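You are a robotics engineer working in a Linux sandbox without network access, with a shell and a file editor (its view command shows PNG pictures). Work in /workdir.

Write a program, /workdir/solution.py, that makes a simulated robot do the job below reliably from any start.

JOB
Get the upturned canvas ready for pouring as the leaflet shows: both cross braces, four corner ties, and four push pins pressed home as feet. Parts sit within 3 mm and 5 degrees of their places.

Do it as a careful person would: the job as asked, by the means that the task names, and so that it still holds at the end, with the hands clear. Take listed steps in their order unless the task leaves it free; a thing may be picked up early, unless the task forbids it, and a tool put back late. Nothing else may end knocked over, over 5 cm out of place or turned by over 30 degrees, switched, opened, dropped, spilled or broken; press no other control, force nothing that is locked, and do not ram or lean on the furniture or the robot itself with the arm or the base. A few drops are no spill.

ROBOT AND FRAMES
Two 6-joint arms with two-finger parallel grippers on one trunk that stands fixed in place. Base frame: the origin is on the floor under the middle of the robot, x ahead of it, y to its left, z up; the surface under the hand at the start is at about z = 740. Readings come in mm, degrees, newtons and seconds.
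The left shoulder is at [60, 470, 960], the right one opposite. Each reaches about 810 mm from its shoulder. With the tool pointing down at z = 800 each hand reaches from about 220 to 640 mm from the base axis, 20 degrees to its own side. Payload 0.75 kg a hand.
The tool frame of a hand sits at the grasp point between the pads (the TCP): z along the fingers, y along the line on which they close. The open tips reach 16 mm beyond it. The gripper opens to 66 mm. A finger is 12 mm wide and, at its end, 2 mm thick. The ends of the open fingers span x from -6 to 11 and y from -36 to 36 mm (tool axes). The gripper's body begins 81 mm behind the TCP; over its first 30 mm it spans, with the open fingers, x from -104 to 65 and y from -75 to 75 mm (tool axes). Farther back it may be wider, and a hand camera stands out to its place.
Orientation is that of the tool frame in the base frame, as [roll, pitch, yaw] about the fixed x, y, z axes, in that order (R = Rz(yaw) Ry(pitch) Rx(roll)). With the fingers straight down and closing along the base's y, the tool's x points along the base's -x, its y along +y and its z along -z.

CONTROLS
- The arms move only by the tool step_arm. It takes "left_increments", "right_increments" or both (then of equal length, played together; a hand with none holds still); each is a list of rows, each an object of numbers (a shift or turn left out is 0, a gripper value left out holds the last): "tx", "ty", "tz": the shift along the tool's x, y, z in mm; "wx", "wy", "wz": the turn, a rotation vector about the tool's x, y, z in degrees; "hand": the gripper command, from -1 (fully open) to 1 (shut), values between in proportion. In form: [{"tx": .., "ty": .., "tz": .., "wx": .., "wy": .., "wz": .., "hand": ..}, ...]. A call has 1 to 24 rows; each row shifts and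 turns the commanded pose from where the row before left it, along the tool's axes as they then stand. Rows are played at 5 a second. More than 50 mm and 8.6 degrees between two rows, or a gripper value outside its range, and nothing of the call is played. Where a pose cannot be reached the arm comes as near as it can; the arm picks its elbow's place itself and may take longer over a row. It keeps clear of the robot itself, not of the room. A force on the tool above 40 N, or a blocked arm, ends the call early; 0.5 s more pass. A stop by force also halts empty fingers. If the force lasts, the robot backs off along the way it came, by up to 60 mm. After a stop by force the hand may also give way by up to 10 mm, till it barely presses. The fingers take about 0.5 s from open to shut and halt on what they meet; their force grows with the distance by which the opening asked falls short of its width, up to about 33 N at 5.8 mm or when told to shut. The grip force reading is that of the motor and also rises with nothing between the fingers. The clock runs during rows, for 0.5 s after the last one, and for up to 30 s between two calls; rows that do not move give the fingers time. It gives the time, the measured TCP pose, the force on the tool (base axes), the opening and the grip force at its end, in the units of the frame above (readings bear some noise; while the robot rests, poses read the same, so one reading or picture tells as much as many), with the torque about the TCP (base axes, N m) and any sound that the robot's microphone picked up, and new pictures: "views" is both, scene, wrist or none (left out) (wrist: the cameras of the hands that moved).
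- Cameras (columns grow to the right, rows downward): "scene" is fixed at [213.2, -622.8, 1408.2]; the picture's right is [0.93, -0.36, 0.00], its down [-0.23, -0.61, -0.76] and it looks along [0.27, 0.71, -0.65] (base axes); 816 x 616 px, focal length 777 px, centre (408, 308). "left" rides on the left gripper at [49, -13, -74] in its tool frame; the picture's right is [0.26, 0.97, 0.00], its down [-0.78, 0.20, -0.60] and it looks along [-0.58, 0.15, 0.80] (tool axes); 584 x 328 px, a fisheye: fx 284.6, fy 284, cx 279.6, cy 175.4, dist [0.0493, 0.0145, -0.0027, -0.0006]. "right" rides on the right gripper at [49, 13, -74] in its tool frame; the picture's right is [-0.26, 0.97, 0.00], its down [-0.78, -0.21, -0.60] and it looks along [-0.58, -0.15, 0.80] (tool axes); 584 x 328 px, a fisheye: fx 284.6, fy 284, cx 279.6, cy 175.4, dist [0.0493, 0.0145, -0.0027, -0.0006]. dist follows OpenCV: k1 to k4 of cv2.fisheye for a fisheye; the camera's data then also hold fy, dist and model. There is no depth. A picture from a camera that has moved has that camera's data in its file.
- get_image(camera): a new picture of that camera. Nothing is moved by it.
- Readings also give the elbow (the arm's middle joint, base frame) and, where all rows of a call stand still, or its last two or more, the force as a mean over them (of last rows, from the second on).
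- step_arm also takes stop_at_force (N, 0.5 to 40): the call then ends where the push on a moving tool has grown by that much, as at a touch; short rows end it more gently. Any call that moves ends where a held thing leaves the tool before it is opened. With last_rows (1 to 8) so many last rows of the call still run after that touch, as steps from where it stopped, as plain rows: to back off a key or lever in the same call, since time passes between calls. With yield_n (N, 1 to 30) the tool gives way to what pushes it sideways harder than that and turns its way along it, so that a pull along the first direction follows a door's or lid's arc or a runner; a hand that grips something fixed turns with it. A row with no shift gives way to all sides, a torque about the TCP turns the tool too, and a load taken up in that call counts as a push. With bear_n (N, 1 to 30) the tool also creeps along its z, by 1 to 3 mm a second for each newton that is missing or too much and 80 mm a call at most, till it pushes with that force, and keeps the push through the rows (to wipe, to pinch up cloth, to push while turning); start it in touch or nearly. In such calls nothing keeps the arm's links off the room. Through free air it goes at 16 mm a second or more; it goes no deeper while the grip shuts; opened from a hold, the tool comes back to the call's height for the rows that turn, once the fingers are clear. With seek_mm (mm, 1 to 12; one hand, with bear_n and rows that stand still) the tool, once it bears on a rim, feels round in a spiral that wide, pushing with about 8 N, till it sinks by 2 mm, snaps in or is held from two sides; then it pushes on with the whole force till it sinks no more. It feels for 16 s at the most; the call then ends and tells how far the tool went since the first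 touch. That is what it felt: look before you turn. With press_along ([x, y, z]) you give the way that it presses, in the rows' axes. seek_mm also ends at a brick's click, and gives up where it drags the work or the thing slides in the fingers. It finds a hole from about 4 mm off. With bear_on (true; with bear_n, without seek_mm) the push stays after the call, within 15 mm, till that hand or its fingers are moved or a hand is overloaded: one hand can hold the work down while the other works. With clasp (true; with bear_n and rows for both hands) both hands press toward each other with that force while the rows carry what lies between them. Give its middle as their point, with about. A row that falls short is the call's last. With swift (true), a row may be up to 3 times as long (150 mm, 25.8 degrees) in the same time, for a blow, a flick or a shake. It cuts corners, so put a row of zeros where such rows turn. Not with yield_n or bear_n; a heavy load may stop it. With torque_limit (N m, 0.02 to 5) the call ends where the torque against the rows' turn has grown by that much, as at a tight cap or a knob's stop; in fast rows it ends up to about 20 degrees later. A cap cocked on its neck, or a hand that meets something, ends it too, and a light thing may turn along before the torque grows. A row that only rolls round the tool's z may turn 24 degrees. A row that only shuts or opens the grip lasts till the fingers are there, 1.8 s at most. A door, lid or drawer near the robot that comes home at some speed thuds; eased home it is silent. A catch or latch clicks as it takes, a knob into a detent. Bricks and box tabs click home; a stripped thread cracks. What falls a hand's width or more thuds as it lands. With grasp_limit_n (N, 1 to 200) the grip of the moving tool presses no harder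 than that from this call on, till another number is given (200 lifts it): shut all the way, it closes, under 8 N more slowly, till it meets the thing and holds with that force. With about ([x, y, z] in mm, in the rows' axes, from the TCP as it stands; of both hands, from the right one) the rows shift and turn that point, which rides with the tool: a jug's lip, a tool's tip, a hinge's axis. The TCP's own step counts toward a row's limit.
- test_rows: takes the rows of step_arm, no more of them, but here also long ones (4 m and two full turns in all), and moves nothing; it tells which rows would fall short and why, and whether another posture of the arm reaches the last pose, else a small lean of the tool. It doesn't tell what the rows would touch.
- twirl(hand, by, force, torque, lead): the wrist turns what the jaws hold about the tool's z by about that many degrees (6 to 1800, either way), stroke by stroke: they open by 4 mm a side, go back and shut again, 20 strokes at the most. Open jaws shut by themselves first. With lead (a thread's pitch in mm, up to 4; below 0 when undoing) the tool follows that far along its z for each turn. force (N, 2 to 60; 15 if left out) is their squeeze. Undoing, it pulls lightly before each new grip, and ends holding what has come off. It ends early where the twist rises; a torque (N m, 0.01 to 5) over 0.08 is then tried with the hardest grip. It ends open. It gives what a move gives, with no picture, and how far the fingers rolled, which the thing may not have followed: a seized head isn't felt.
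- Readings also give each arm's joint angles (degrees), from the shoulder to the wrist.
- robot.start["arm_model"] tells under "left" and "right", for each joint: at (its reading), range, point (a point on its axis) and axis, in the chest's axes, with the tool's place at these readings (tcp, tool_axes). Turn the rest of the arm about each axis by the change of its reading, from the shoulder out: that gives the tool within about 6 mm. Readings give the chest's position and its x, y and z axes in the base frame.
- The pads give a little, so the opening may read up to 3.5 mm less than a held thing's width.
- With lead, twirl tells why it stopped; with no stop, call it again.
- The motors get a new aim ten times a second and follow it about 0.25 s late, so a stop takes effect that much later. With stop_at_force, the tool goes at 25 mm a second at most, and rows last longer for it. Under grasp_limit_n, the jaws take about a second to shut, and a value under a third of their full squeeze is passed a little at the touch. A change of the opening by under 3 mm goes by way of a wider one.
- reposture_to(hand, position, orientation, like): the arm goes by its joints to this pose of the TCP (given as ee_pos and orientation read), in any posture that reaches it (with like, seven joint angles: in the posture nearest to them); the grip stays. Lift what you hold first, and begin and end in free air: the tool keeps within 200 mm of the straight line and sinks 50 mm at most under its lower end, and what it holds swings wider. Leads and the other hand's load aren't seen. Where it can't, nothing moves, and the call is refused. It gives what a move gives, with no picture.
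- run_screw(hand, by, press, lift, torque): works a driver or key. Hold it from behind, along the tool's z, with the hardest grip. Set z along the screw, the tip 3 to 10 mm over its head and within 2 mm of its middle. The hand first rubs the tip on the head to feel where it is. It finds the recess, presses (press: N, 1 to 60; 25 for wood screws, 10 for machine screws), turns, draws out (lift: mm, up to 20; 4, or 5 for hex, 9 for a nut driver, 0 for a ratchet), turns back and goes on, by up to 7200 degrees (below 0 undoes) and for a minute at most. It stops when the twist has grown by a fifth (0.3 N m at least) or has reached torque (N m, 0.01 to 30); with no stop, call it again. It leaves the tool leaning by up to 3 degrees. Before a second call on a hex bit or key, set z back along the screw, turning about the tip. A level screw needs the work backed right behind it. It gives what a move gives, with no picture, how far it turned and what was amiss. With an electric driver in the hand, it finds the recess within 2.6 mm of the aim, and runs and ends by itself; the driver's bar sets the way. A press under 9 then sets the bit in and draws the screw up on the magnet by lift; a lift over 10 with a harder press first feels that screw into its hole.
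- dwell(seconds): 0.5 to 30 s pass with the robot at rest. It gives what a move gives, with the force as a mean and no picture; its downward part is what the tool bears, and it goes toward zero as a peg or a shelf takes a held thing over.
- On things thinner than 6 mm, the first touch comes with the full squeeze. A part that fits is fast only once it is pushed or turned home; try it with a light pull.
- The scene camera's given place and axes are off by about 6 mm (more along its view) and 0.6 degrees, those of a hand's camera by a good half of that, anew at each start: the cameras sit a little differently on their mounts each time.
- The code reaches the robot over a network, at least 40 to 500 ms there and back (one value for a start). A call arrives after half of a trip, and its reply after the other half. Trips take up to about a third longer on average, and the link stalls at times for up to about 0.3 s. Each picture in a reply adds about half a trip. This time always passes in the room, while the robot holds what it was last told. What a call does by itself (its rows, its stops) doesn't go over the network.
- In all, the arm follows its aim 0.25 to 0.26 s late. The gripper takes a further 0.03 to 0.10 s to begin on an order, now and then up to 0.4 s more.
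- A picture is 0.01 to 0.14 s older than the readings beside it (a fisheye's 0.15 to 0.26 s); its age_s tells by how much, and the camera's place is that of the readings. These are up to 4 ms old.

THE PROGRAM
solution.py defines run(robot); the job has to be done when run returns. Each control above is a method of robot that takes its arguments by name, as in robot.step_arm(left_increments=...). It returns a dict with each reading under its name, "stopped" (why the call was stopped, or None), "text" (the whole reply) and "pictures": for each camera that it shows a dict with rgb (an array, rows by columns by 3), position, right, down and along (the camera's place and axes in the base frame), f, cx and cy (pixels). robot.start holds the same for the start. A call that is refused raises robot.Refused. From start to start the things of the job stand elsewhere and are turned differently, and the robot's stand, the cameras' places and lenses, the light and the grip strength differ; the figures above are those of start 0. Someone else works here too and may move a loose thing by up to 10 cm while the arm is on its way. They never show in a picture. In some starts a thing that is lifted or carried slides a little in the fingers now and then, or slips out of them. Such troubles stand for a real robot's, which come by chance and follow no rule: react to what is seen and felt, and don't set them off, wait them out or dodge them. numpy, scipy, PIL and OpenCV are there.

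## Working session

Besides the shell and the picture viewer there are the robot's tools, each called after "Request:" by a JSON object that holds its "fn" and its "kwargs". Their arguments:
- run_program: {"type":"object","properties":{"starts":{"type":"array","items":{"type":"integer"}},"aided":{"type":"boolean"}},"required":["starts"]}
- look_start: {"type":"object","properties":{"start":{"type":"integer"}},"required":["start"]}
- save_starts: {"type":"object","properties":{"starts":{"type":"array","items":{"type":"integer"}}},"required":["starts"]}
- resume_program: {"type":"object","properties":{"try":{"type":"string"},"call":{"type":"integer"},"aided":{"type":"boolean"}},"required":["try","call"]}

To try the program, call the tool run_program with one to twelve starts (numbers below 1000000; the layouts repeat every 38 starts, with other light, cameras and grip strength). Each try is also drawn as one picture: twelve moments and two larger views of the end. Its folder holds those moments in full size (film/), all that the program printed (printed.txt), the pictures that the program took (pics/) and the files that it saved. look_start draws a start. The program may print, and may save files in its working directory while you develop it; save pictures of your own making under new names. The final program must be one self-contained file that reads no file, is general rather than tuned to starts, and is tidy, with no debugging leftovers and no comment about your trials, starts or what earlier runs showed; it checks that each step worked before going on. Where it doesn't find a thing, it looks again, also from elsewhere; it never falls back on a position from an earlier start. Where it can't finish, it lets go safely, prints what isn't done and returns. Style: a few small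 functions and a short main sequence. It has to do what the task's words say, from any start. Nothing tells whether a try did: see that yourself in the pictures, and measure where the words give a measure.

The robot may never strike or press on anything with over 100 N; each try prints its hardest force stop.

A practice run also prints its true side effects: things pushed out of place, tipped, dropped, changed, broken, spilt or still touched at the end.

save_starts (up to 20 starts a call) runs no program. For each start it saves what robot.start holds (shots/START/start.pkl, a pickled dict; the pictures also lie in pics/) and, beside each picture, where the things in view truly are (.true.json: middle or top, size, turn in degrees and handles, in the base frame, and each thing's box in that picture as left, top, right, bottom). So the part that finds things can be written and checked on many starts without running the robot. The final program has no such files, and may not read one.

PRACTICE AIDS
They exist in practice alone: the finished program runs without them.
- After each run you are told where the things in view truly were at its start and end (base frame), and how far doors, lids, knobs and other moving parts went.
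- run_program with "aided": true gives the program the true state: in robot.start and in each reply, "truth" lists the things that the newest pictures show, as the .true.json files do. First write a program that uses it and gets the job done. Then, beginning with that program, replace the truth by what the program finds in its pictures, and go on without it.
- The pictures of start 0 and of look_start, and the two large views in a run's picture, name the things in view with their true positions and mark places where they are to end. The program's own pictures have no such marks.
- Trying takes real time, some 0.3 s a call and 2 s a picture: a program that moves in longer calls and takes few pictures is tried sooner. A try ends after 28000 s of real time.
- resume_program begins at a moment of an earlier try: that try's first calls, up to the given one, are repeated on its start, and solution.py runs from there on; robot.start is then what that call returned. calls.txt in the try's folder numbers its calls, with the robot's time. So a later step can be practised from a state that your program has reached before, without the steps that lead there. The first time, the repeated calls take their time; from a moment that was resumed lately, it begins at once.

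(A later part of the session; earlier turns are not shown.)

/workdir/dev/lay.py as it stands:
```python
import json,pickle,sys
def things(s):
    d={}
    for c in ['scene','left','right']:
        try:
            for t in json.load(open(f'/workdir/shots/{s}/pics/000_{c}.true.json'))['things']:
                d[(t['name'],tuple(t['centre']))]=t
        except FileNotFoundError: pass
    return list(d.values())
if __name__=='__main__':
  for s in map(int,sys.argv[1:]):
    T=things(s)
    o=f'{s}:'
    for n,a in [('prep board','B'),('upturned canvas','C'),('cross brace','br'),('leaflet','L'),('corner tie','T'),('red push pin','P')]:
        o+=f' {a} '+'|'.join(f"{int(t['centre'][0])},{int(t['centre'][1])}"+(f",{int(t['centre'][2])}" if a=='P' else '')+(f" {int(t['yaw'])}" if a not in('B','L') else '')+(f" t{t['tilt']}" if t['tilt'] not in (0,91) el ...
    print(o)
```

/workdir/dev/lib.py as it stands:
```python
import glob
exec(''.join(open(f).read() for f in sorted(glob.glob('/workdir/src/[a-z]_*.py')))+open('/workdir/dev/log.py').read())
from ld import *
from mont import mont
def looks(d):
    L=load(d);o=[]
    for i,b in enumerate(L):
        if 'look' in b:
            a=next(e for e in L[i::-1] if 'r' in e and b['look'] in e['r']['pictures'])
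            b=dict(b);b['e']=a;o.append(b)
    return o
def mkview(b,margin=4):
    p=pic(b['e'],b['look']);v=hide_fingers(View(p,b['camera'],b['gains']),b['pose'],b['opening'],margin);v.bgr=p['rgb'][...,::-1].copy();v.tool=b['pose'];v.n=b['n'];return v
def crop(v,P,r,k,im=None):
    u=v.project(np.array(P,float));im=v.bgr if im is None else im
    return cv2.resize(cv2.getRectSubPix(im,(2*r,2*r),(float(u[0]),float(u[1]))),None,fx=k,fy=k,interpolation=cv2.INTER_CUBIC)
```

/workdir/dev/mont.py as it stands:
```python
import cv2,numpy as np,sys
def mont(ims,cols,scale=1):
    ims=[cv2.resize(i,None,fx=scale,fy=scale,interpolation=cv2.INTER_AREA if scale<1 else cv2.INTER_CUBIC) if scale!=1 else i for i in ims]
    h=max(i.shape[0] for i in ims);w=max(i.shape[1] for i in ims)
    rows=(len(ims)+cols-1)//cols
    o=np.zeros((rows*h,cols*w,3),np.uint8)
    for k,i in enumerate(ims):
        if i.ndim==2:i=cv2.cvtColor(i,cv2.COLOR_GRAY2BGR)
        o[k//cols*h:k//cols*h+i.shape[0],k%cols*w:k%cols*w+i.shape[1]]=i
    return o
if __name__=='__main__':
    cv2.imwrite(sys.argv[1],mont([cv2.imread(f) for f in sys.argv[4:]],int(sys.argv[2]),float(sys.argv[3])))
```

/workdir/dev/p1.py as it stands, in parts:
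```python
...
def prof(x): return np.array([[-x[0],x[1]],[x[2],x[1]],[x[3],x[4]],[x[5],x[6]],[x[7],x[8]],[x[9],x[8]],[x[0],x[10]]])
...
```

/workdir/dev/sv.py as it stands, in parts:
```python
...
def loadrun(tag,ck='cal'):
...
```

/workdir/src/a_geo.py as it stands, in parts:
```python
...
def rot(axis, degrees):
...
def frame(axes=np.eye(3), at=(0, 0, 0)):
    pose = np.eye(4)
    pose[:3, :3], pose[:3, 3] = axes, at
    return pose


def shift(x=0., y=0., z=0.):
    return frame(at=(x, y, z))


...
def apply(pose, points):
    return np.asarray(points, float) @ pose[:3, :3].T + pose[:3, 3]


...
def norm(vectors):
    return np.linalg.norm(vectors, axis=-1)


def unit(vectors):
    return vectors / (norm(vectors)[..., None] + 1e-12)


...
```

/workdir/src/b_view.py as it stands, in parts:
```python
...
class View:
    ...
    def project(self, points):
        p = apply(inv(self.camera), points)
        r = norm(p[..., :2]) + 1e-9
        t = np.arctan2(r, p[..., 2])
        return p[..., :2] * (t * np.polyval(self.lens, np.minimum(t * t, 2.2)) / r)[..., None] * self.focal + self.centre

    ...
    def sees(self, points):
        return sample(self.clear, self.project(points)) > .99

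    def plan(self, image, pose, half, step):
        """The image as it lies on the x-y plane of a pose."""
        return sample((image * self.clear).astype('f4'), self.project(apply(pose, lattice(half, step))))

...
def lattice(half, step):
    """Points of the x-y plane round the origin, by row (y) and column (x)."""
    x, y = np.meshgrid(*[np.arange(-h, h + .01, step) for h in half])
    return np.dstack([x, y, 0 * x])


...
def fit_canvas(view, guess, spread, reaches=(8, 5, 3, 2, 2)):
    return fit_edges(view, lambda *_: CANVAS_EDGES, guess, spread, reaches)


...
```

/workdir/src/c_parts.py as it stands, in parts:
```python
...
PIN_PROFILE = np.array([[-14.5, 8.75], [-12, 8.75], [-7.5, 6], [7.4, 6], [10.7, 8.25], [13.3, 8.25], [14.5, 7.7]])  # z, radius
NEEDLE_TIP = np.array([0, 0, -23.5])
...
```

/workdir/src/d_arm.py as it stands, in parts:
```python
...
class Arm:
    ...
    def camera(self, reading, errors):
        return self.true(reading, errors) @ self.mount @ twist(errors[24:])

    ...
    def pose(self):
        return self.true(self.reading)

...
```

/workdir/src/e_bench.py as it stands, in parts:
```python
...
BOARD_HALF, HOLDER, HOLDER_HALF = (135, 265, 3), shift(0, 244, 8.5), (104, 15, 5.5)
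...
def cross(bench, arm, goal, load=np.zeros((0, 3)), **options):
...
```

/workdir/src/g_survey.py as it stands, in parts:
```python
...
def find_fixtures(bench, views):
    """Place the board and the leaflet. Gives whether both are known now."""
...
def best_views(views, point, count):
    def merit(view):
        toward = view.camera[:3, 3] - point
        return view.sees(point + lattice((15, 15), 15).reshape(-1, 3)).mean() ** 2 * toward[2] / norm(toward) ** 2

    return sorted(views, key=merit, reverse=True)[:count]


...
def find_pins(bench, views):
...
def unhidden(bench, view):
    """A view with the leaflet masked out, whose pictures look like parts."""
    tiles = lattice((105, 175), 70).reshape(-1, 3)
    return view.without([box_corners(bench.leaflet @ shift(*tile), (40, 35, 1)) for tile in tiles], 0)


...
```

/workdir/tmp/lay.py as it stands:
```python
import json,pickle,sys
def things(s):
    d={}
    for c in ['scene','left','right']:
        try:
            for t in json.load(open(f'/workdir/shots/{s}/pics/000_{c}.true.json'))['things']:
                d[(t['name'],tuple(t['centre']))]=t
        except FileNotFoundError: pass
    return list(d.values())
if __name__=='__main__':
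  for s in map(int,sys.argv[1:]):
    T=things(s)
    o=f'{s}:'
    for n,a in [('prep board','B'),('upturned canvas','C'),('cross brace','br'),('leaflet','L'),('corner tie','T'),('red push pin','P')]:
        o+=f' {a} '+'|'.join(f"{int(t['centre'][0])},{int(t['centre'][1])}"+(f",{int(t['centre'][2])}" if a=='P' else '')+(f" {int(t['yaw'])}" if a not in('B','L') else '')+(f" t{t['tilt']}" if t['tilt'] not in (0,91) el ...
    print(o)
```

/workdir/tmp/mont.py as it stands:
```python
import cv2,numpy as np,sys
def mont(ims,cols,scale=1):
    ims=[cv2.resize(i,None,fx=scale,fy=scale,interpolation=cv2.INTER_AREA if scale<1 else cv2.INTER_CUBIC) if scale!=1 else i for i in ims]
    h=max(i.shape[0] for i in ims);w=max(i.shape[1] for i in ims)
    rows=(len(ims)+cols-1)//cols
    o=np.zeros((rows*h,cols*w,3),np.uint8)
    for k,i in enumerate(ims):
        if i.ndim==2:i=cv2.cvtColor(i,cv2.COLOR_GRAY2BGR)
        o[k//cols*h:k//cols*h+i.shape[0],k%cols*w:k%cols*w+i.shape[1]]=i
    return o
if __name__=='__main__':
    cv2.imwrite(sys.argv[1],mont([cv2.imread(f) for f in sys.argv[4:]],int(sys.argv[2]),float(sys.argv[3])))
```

```bash
cd /workdir/dev && cat >> lib.py <<'EOF'
def drawpin(v,pose,im,col=(0,255,0),k=1,o=(0,0)):
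    ax=unit(np.cross(pose[:3,2],pose[:3,3]-v.camera[:3,3]))
    for s in (-1,1):
        P=pose[:3,3]+PIN_PROFILE[:,:1]*pose[:3,2]+s*PIN_PROFILE[:,1:]*ax
        cv2.polylines(im,[(((v.project(P)-o+.5)*k-.5)*16).astype('i4')],False,col,1,cv2.LINE_AA,4)
    cv2.circle(im,tuple((((v.project(apply(pose,NEEDLE_TIP))-o+.5)*k-.5)).astype(int).tolist()),2,col,-1)
def pincrop(v,poses,P,mm=36,size=200):
    r=int(mm*285/norm(v.camera[:3,3]-P));k=size/(2*r);im=crop(v,P,r,k);o=v.project(np.array(P,float))-r+.5
    for p in poses:drawpin(v,p,im,k=k,o=o)
    return im
EOF
cat > t4.py <<'EOF'
from sv import *
ims=[]
for s in sys.argv[1].split(','):
    b,V,T=loadrun(f'017_start{s}');find_fixtures(b,V[:-9]);V=[unhidden(b,v) for v in V];P=find_pins(b,V)
    for p in P:ims+=[pincrop(v,[p.pose],p.pose[:3,3],size=150) for v in best_views(V,p.pose[:3,3],5)]
cv2.imwrite('/workdir/tmp/a.jpg',mont(ims,10,1))
EOF
python3 t4.py 1,33,34,10
```

```text
(no output)
```

View /workdir/tmp/a.jpg

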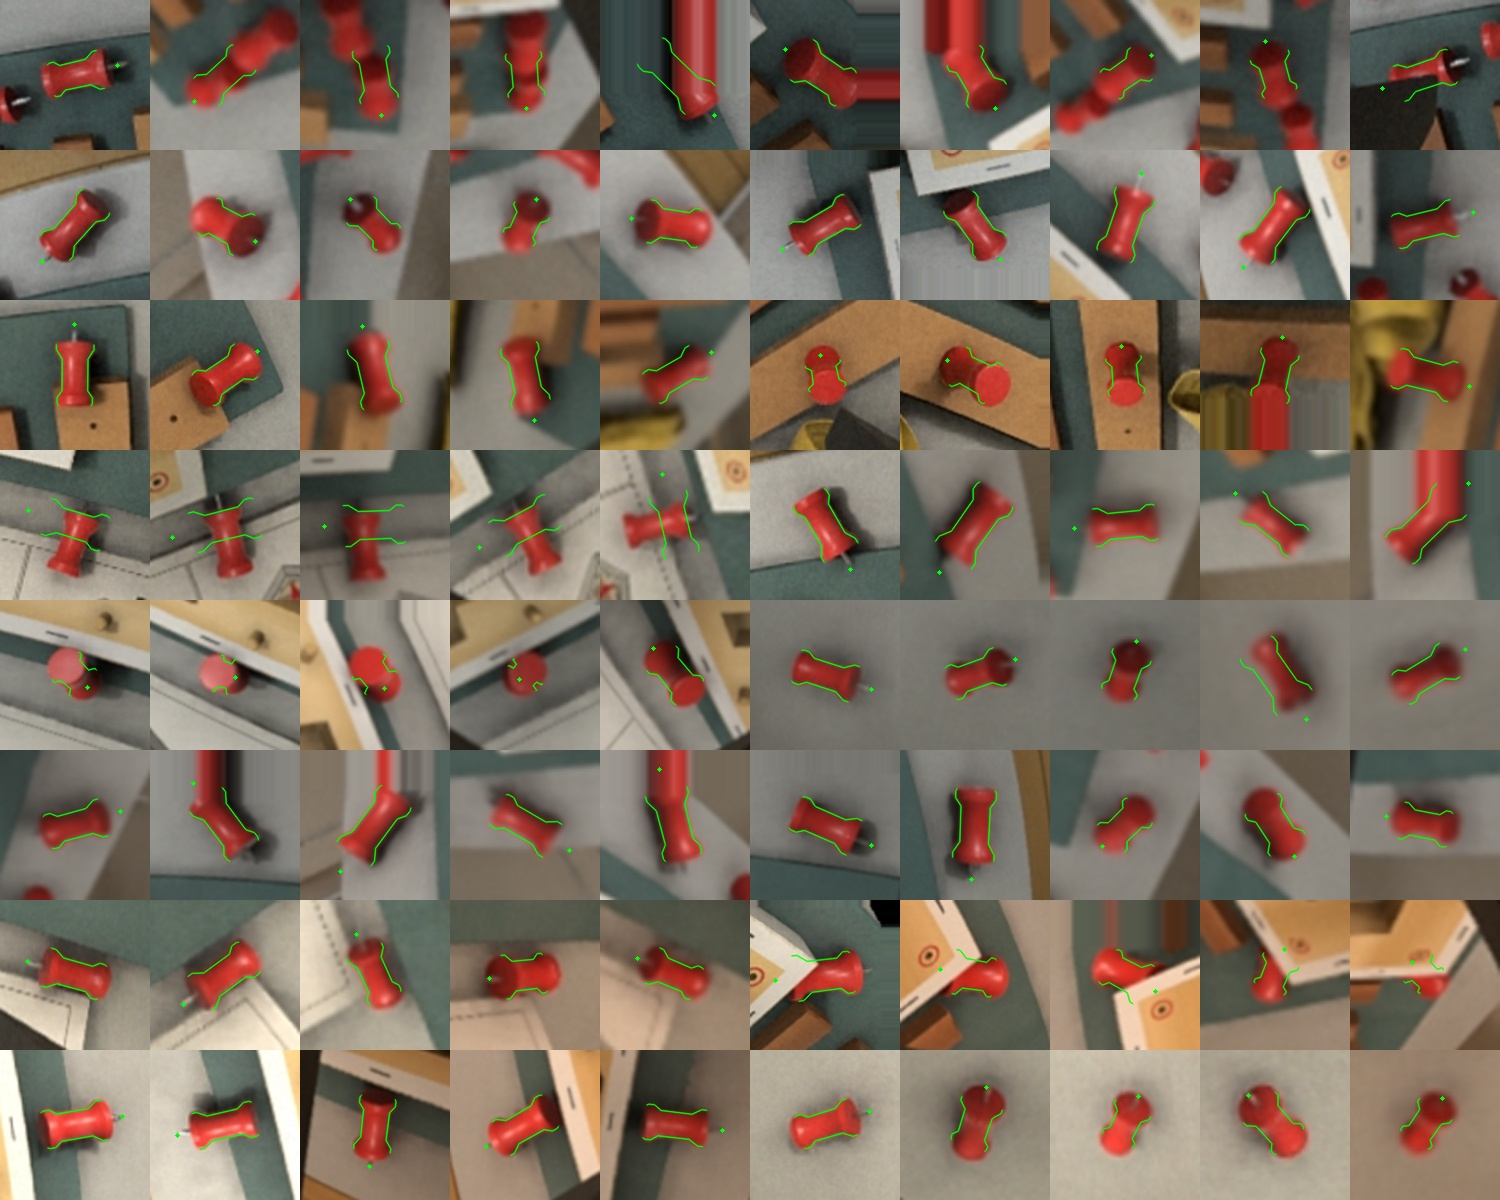

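```bash
cd /workdir/dev && cat x.py e10.py e9.py e8.py
```

```text
def boxc(kind,pose):return apply(pose,np.array(list(itertools.product((-1,1),repeat=3)))*HALF_SIZE[kind])
def line(a,g,step=20,**kw):
    a.follow([g],step,**kw)
def goto(a,g,h=45):
    a.play([a.joints(shift(z=h)@a.pose),a.joints(shift(z=h)@g),a.joints(g)],step=30)
def pick_bar(a,kind,P,off,pitch=0):
    G=shift(off,0,-HALF_SIZE[kind][2]+2+4.5*np.sin(np.radians(abs(pitch))))@frame(rot('y',-pitch)@DOWN)@shift(-PAD_X,0,-TIP_Z)
    a.grip=1-2*40/66
    goto(a,shift(z=22)@P@G);a.settle(shift(z=22)@P@G,level=2,height=3,turn=2)
    f=fit_bar(a.look(),kind,P,[4,4,.7,.5,.5,4]);dbg('seen',f.matched,f.share,untwist(inv(P)@f.pose));P=f.pose
    line(a,shift(z=3)@P@G,8);a.settle(P@G,level=.8,height=.8)
    a.fingers(0);a.play([],rest=2);dbg('closed',a.opening,untwist(inv(P@G)@a.pose))
    held=inv(a.pose)@P
    line(a,shift(z=45)@a.pose,10)
    f=fit_bar(a.look(),kind,a.pose@held,[2,2,2,3,3,2],(8,5,3,2,2));dbg('held',a.opening,f.matched,f.share,untwist(inv(a.pose@held)@f.pose),untwist(G@inv(a.pose)@f.pose))
    return inv(a.pose)@f.pose
def both(a,kind,held,C):
    v=a.look()
    f=fit_bar(v,kind,a.pose@held,[1,1,1,2,2,1],(5,3,2,2))
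    c=fit_canvas(v.without([boxc(kind,f.pose)]),C,[3,3,1,.3,.3,2]);dbg('look',f.matched,f.share,untwist(inv(a.pose@held)@f.pose),'canvas',c.matched,c.share,untwist(inv(C)@c.pose))
    return inv(a.pose)@f.pose,c.pose
def see_pin(a,P,spread=(3,3,3,15,15,15),r=30):
    v=a.look();f=fit_pin(outline_rays([v],P[:3,3],r),P,spread);dbg('pin',f.matched,f.share,untwist(inv(P)@f.pose),'gap',a.opening);return f.pose
def wiggle(a,g,n=24,amp=(.55,.55,1.),k=0,down=1.):
    base=a.joints(g)+[0,down,0,0,0,0]
    a.play([base+[amp[0]*np.sin(p*1.05),0,0,0,amp[1]*np.sin(p*.52),amp[2]*np.sin(p*.785+k)] for p in np.arange(1,n+1)],touching=True,step=45)
TIP=shift(-PAD_X,0,-TIP_Z)
def side(a,P,yaw,pitch=48,back=12,up=8):
    g=frame(rot('z',yaw)@rot('y',-pitch)@DOWN,P+[0,0,up+22])@TIP@shift(z=-back)
    a.grip=-1;goto(a,g,30);a.play([],rest=1);return a.look()
def find_pin(a,c,z=None):
    v=a.look();g=outline_rays([v],c,30)
    F=[fit_pin(g,pin_pose(c,az,90),(1,8,8,40,3,1)) for az in range(0,360,45)]
    f=max(F,key=lambda f:f.matched);f2=fit_pin(g,f.pose@frame(rot('x',180)),(1,8,8,40,3,1))
    s=[needle_sign(v,x.pose) for x in (f,f2)];dbg('find',f.share,f2.share,np.array(s))
    f=f if s[0]>s[1] else f2;dbg(' at',f.pose[:3,3],f.pose[:3,2]);return f.pose
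def pin_grip(P,pitch,along,flip=0,floor=1.2):
    n=-P[:3,2];az=np.degrees(np.arctan2(n[1],n[0]))
    p=np.radians(pitch);d=min(6.5,(8.6-floor-4.5*np.sin(p))/np.cos(p))
    return frame(rot('z',az)@rot('y',-pitch)@DOWN@rot('z',flip),P[:3,3]+n*along)@shift(z=d)@TIP
def take(a,P,g):
    a.grip=1-2*34/66
    goto(a,shift(z=20)@g,10);line(a,shift(z=2)@g,6);a.settle(g,level=.8,height=.8,turn=1.5,tries=10)
    held=inv(a.pose)@P;a.fingers(0);a.play([],rest=2);dbg('closed',a.opening,untwist(inv(g)@a.pose))
    line(a,shift(z=45)@a.pose,10);return inv(a.pose)@see_pin(a,a.pose@held,(1,1,2,4,4,1)),held
def run(robot):
    robot=Log(robot);arms,d=restore('011','cal',robot);L,R=arms;C,W=d['C'],d['W'];a=L
    T=lambda:dbg('  truth',[t for t in truth('pin') if t[0][0]<560 and t[0][1]<260],truth('canvas'))
    def hover(c,yaw):
        a.grip=-1;g=frame(rot('z',yaw)@DOWN,c+[0,0,35])@TIP;goto(a,g,25);a.play([],rest=1)
    c=apply(W,[268,136,748.6]);hover(c,-44);P=find_pin(a,c)
    g=min([pin_grip(P,0,0,f) for f in (0,180)],key=lambda g:abs(a.joints(g)[5]))
    held,_=take(a,P,g);T()
    stage=apply(C,[-5,5,747-764+8.6]);Q=pin_pose(stage,-50+180,90)
    def lay(held):
        g=max([Q@frame(rot('z',r))@inv(held) for r in range(360)],key=lambda g:-g[2,2])
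        goto(a,shift(z=30)@g,10);line(a,shift(z=2)@g,6);a.settle(g,level=1.5,height=.7,turn=1.5,tries=8);dbg('lay',(a.pose@held)[:3,3]-stage,a.force);T()
        a.fingers(24);a.look();T();a.fingers(34);line(a,shift(z=25)@a.pose,8)
        hover(stage,20);P=find_pin(a,stage);T();return P
    for pitch,along in ((30,1),(45,2),(38,1)):
        P=lay(held);dbg('PITCH',pitch)
        held,h0=take(a,P,pin_grip(P,pitch,along,180));T()
    checkpoint('pitched',arms,C=C,W=W,held=held,h0=h0)
    S=flat(92,92,14.5,0)
    S=min([S@frame(rot('z',r)) for r in range(0,360,5)],key=lambda S:norm(a.joints(C@S@inv(held))[[3,5]])+abs(a.joints(C@S@inv(held))[4]))
    rel=lambda:np.r_[apply(inv(C@S)@a.pose@held,NEEDLE_TIP)-NEEDLE_TIP,untwist(inv(C@S)@a.pose@held)[3:5]]
    goto(a,shift(z=25)@C@S@inv(held),50);dbg(a.q)
    def look():
        nonlocal C
        v=a.look();P=a.pose@held
        c=fit_canvas(v.without([boxc('pin',P)]),C,[3,3,1,.1,.1,.5]);C=c.pose
        f=fit_pin(outline_rays([v],P[:3,3],25),P,(1,1,2,4,4,1))
        dbg('  look',c.matched,rel(),f.share,untwist(inv(P)@f.pose));T()
    look();tip=apply(held,NEEDLE_TIP)
    line(a,shift(z=13)@C@S@inv(held),4);a.settle(shift(z=11.5)@C@S@inv(held),tip,level=.6,height=1,turn=1,tries=12);look()
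    checkpoint('pitchhover',arms,C=C,W=W,held=held,S=S)
    for z,F in ((9,3),(8,7),(6,11),(4,15),(2,19),(0,23),(0,27)):
        a.play([a.bearing(shift(z=z)@C@S@inv(held),tip,F)],step=3,touching=True);dbg('press',F,rel(),a.force)
        if F in(3,11,19,27):look()
    a.play([a.q.copy()],touching=True,step=5);dbg(a.force);a.fingers(34);line(a,shift(z=30)@a.pose,8);look()
def run(robot):
    robot=Log(robot);arms,d=restore('013','pinhover',robot);L,R=arms;C,W,held,S=d['C'],d['W'],d['held'],d['S']
    a=L;a.read(robot.start);a.aim=a.q+[0,1.5,0,0,0,0];LOG.n=112;C=shift(-3,2)@C
    T=lambda:dbg('  truth',[t for t in truth('pin') if abs(t[0][0]-343)<25],truth('canvas'))
    try:a.play([a.q.copy()],touching=True)
    except Stopped:pass
    dbg(a.force);a.fingers(40);a.look();T();line(a,shift(z=40)@a.pose,8)
    H=(C@S)[:3,3]
    def measure():
        nonlocal C
        for yaw in (-90,0):
            v=side(a,H,yaw);c=fit_canvas(v.without([boxc('pin',C@S)]),C,[3,3,2,.3,.3,1]);C=c.pose
            f=fit_pin(outline_rays([v],H,25),C@S,(2,2,4,3,3,1));dbg('side',c.matched,f.share,untwist(inv(C@S)@f.pose))
        T()
    measure()
    a.fingers(0);G=shift(z=14.7)@frame(DOWN)@TIP
    goto(a,shift(z=12)@C@S@G,20);a.settle(shift(z=8)@C@S@G,level=1)
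    for z in (4,0,-4,-8,-14,-20,-28):
        try:line(a,shift(z=z)@C@S@G,3,touching=True)
        except Stopped:break
        dbg('press',z,untwist(inv(C@S)@a.pose@inv(G)),a.force,a.aim-a.q)
    a.look();T()
    line(a,shift(z=30)@a.pose,8);measure()
def run(robot):
    robot=Log(robot);arms,d=restore('013','pinhover',robot);L,R=arms;C,W,held,S=d['C'],d['W'],d['held'],d['S']
    a=L;tip=apply(held,NEEDLE_TIP);held=frame(DOWN,tip)@shift(z=23)
    rel=lambda:np.r_[apply(inv(C@S)@a.pose@held,NEEDLE_TIP)-NEEDLE_TIP,untwist(inv(C@S)@a.pose@held)[3:5]]
    def look():
        nonlocal C
        v=a.look();P=a.pose@held
        c=fit_canvas(v.without([boxc('pin',P)]),C,[3,3,1,.1,.1,.5]);C=c.pose
        dbg('  look',rel(),[t for t in truth('pin') if abs(t[0][0]-343)<25],truth('canvas'))
    for t,(off,opt) in enumerate([((0,0),'line'),((0,0),'wig'),((1.5,0),'wig'),((0,0),dict(bear_n=6,seek_mm=3)),((0,2),dict(bear_n=6,seek_mm=4)),((0,0),dict(bear_n=25,seek_mm=4))]):
        O=shift(*off)
        line(a,shift(z=22)@C@S@O@inv(held),8);line(a,shift(z=11)@C@S@O@inv(held),4);dbg('arrive',rel())
        ok=a.settle(shift(z=10)@C@S@O@inv(held),tip,level=.5,height=1,turn=1.5,tries=12)
        dbg('TRIAL',t,opt,ok);look()
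        if opt=='wig':
            for k in range(2):wiggle(a,shift(z=6)@C@S@O@inv(held),24,(.5,.45,0),k,.9);dbg('wig',rel(),a.force)
        elif opt=='line':
            for z in (7,4,1):line(a,shift(z=z)@C@S@O@inv(held),2,touching=True);dbg('down',z,rel(),a.force)
        else:
            line(a,shift(z=7)@C@S@O@inv(held),2,touching=True);dbg('down',rel(),a.force)
            try:a.play([],rest=12,touching=True,**opt)
            except Stopped as e:pass
        dbg('after',rel(),a.force);look()
        line(a,shift(z=13)@a.pose,3);dbg('up',rel(),a.force);look()
```

```bash
cd /workdir/dev && cat > t5.py <<'EOF'
from sv import *
ims=[];prof=[];hs=[]
for s in (22,23,34):
    b,V,T=loadrun(f'017_start{s}');find_fixtures(b,V[:-9])
    for v in V:
        for k in range(4):
            H=b.canvas@frame(rot('z',90*k))@shift(92,92);d=v.camera[:3,3]-H[:3,3]
            if norm(d)<160 and d[2]/norm(d)>.8 and v.sees(apply(H,lattice((10,10),10).reshape(-1,3))).all():
                f=fit_canvas(v,b.canvas,[2,2,2,1,1,1]);H=f.pose@frame(rot('z',90*k))@shift(92,92)
                ims.append(np.dstack([v.plan(v.bgr[...,c],H,(22,22),.2) for c in range(3)]).astype('u1'))
                L=lattice((8,8),.1);r=norm(L)
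                prof.append([[v.plan(x,H,(8,8),.1)[abs(r-k)<.2].mean() for k in np.arange(0,7,.5)] for x in (v.light/100,v.red)])
    v=best_views(V,apply(b.board@HOLDER,(0,0,0)),1)[0]
    hs.append(np.dstack([v.plan(v.bgr[...,c],b.board@HOLDER@shift(z=5.5),(110,22),.2) for c in range(3)]).astype('u1'))
print(np.mean(prof,0))
cv2.imwrite('/workdir/tmp/a.jpg',mont([mont(ims[:5],5,1)]+hs,1))
EOF
python3 t5.py
```

```text
nan
numpy/_core/fromnumeric.py:3860: RuntimeWarning: Mean of empty slice.
  return _methods._mean(a, axis=axis, dtype=dtype,
numpy/_core/_methods.py:144: RuntimeWarning: invalid value encountered in scalar divide
  ret = ret.dtype.type(ret / rcount)
Traceback (most recent call last):
  File "/workdir/dev/t5.py", line 16, in <module>
    cv2.imwrite('/workdir/tmp/a.jpg',mont([mont(ims[:5],5,1)]+hs,1))
                                           ~~~~^^^^^^^^^^^^^
  File "/workdir/dev/mont.py", line 4, in mont
    h=max(i.shape[0] for i in ims);w=max(i.shape[1] for i in ims)
ValueError: max() iterable argument is empty
```

View /workdir/tmp/a.jpg

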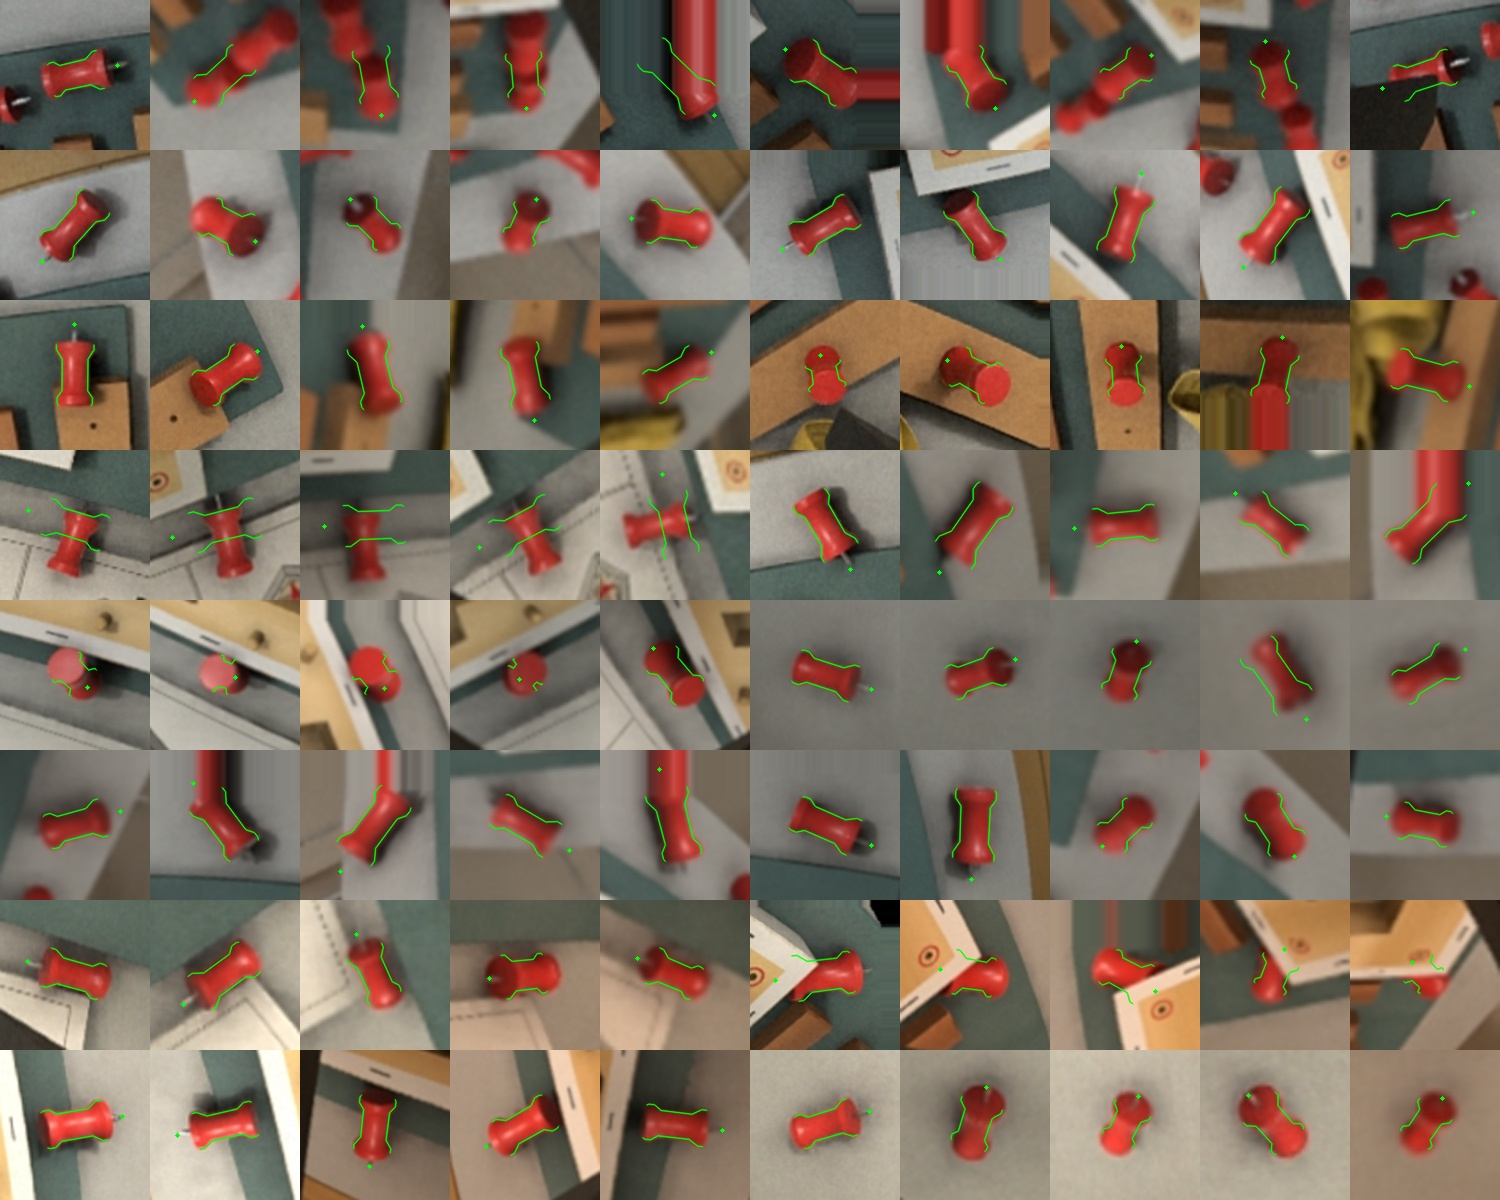

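```bash
cd /workdir/dev && rm ../tmp/a.jpg; sed -i 's/norm(d)<160 and d\[2\]\/norm(d)>.8/norm(d)<215 and d[2]\/norm(d)>.7/; s/+hs,1))/+hs[:2],1,.7))/' t5.py && python3 t5.py
```

```text
[[1.38 1.62 2.26 3.19 4.03 4.41 4.29 3.93 3.78 4.02 4.42 4.68 4.77 4.79]
 [0.12 0.11 0.09 0.07 0.07 0.08 0.11 0.13 0.14 0.12 0.09 0.07 0.06 0.06]]
```

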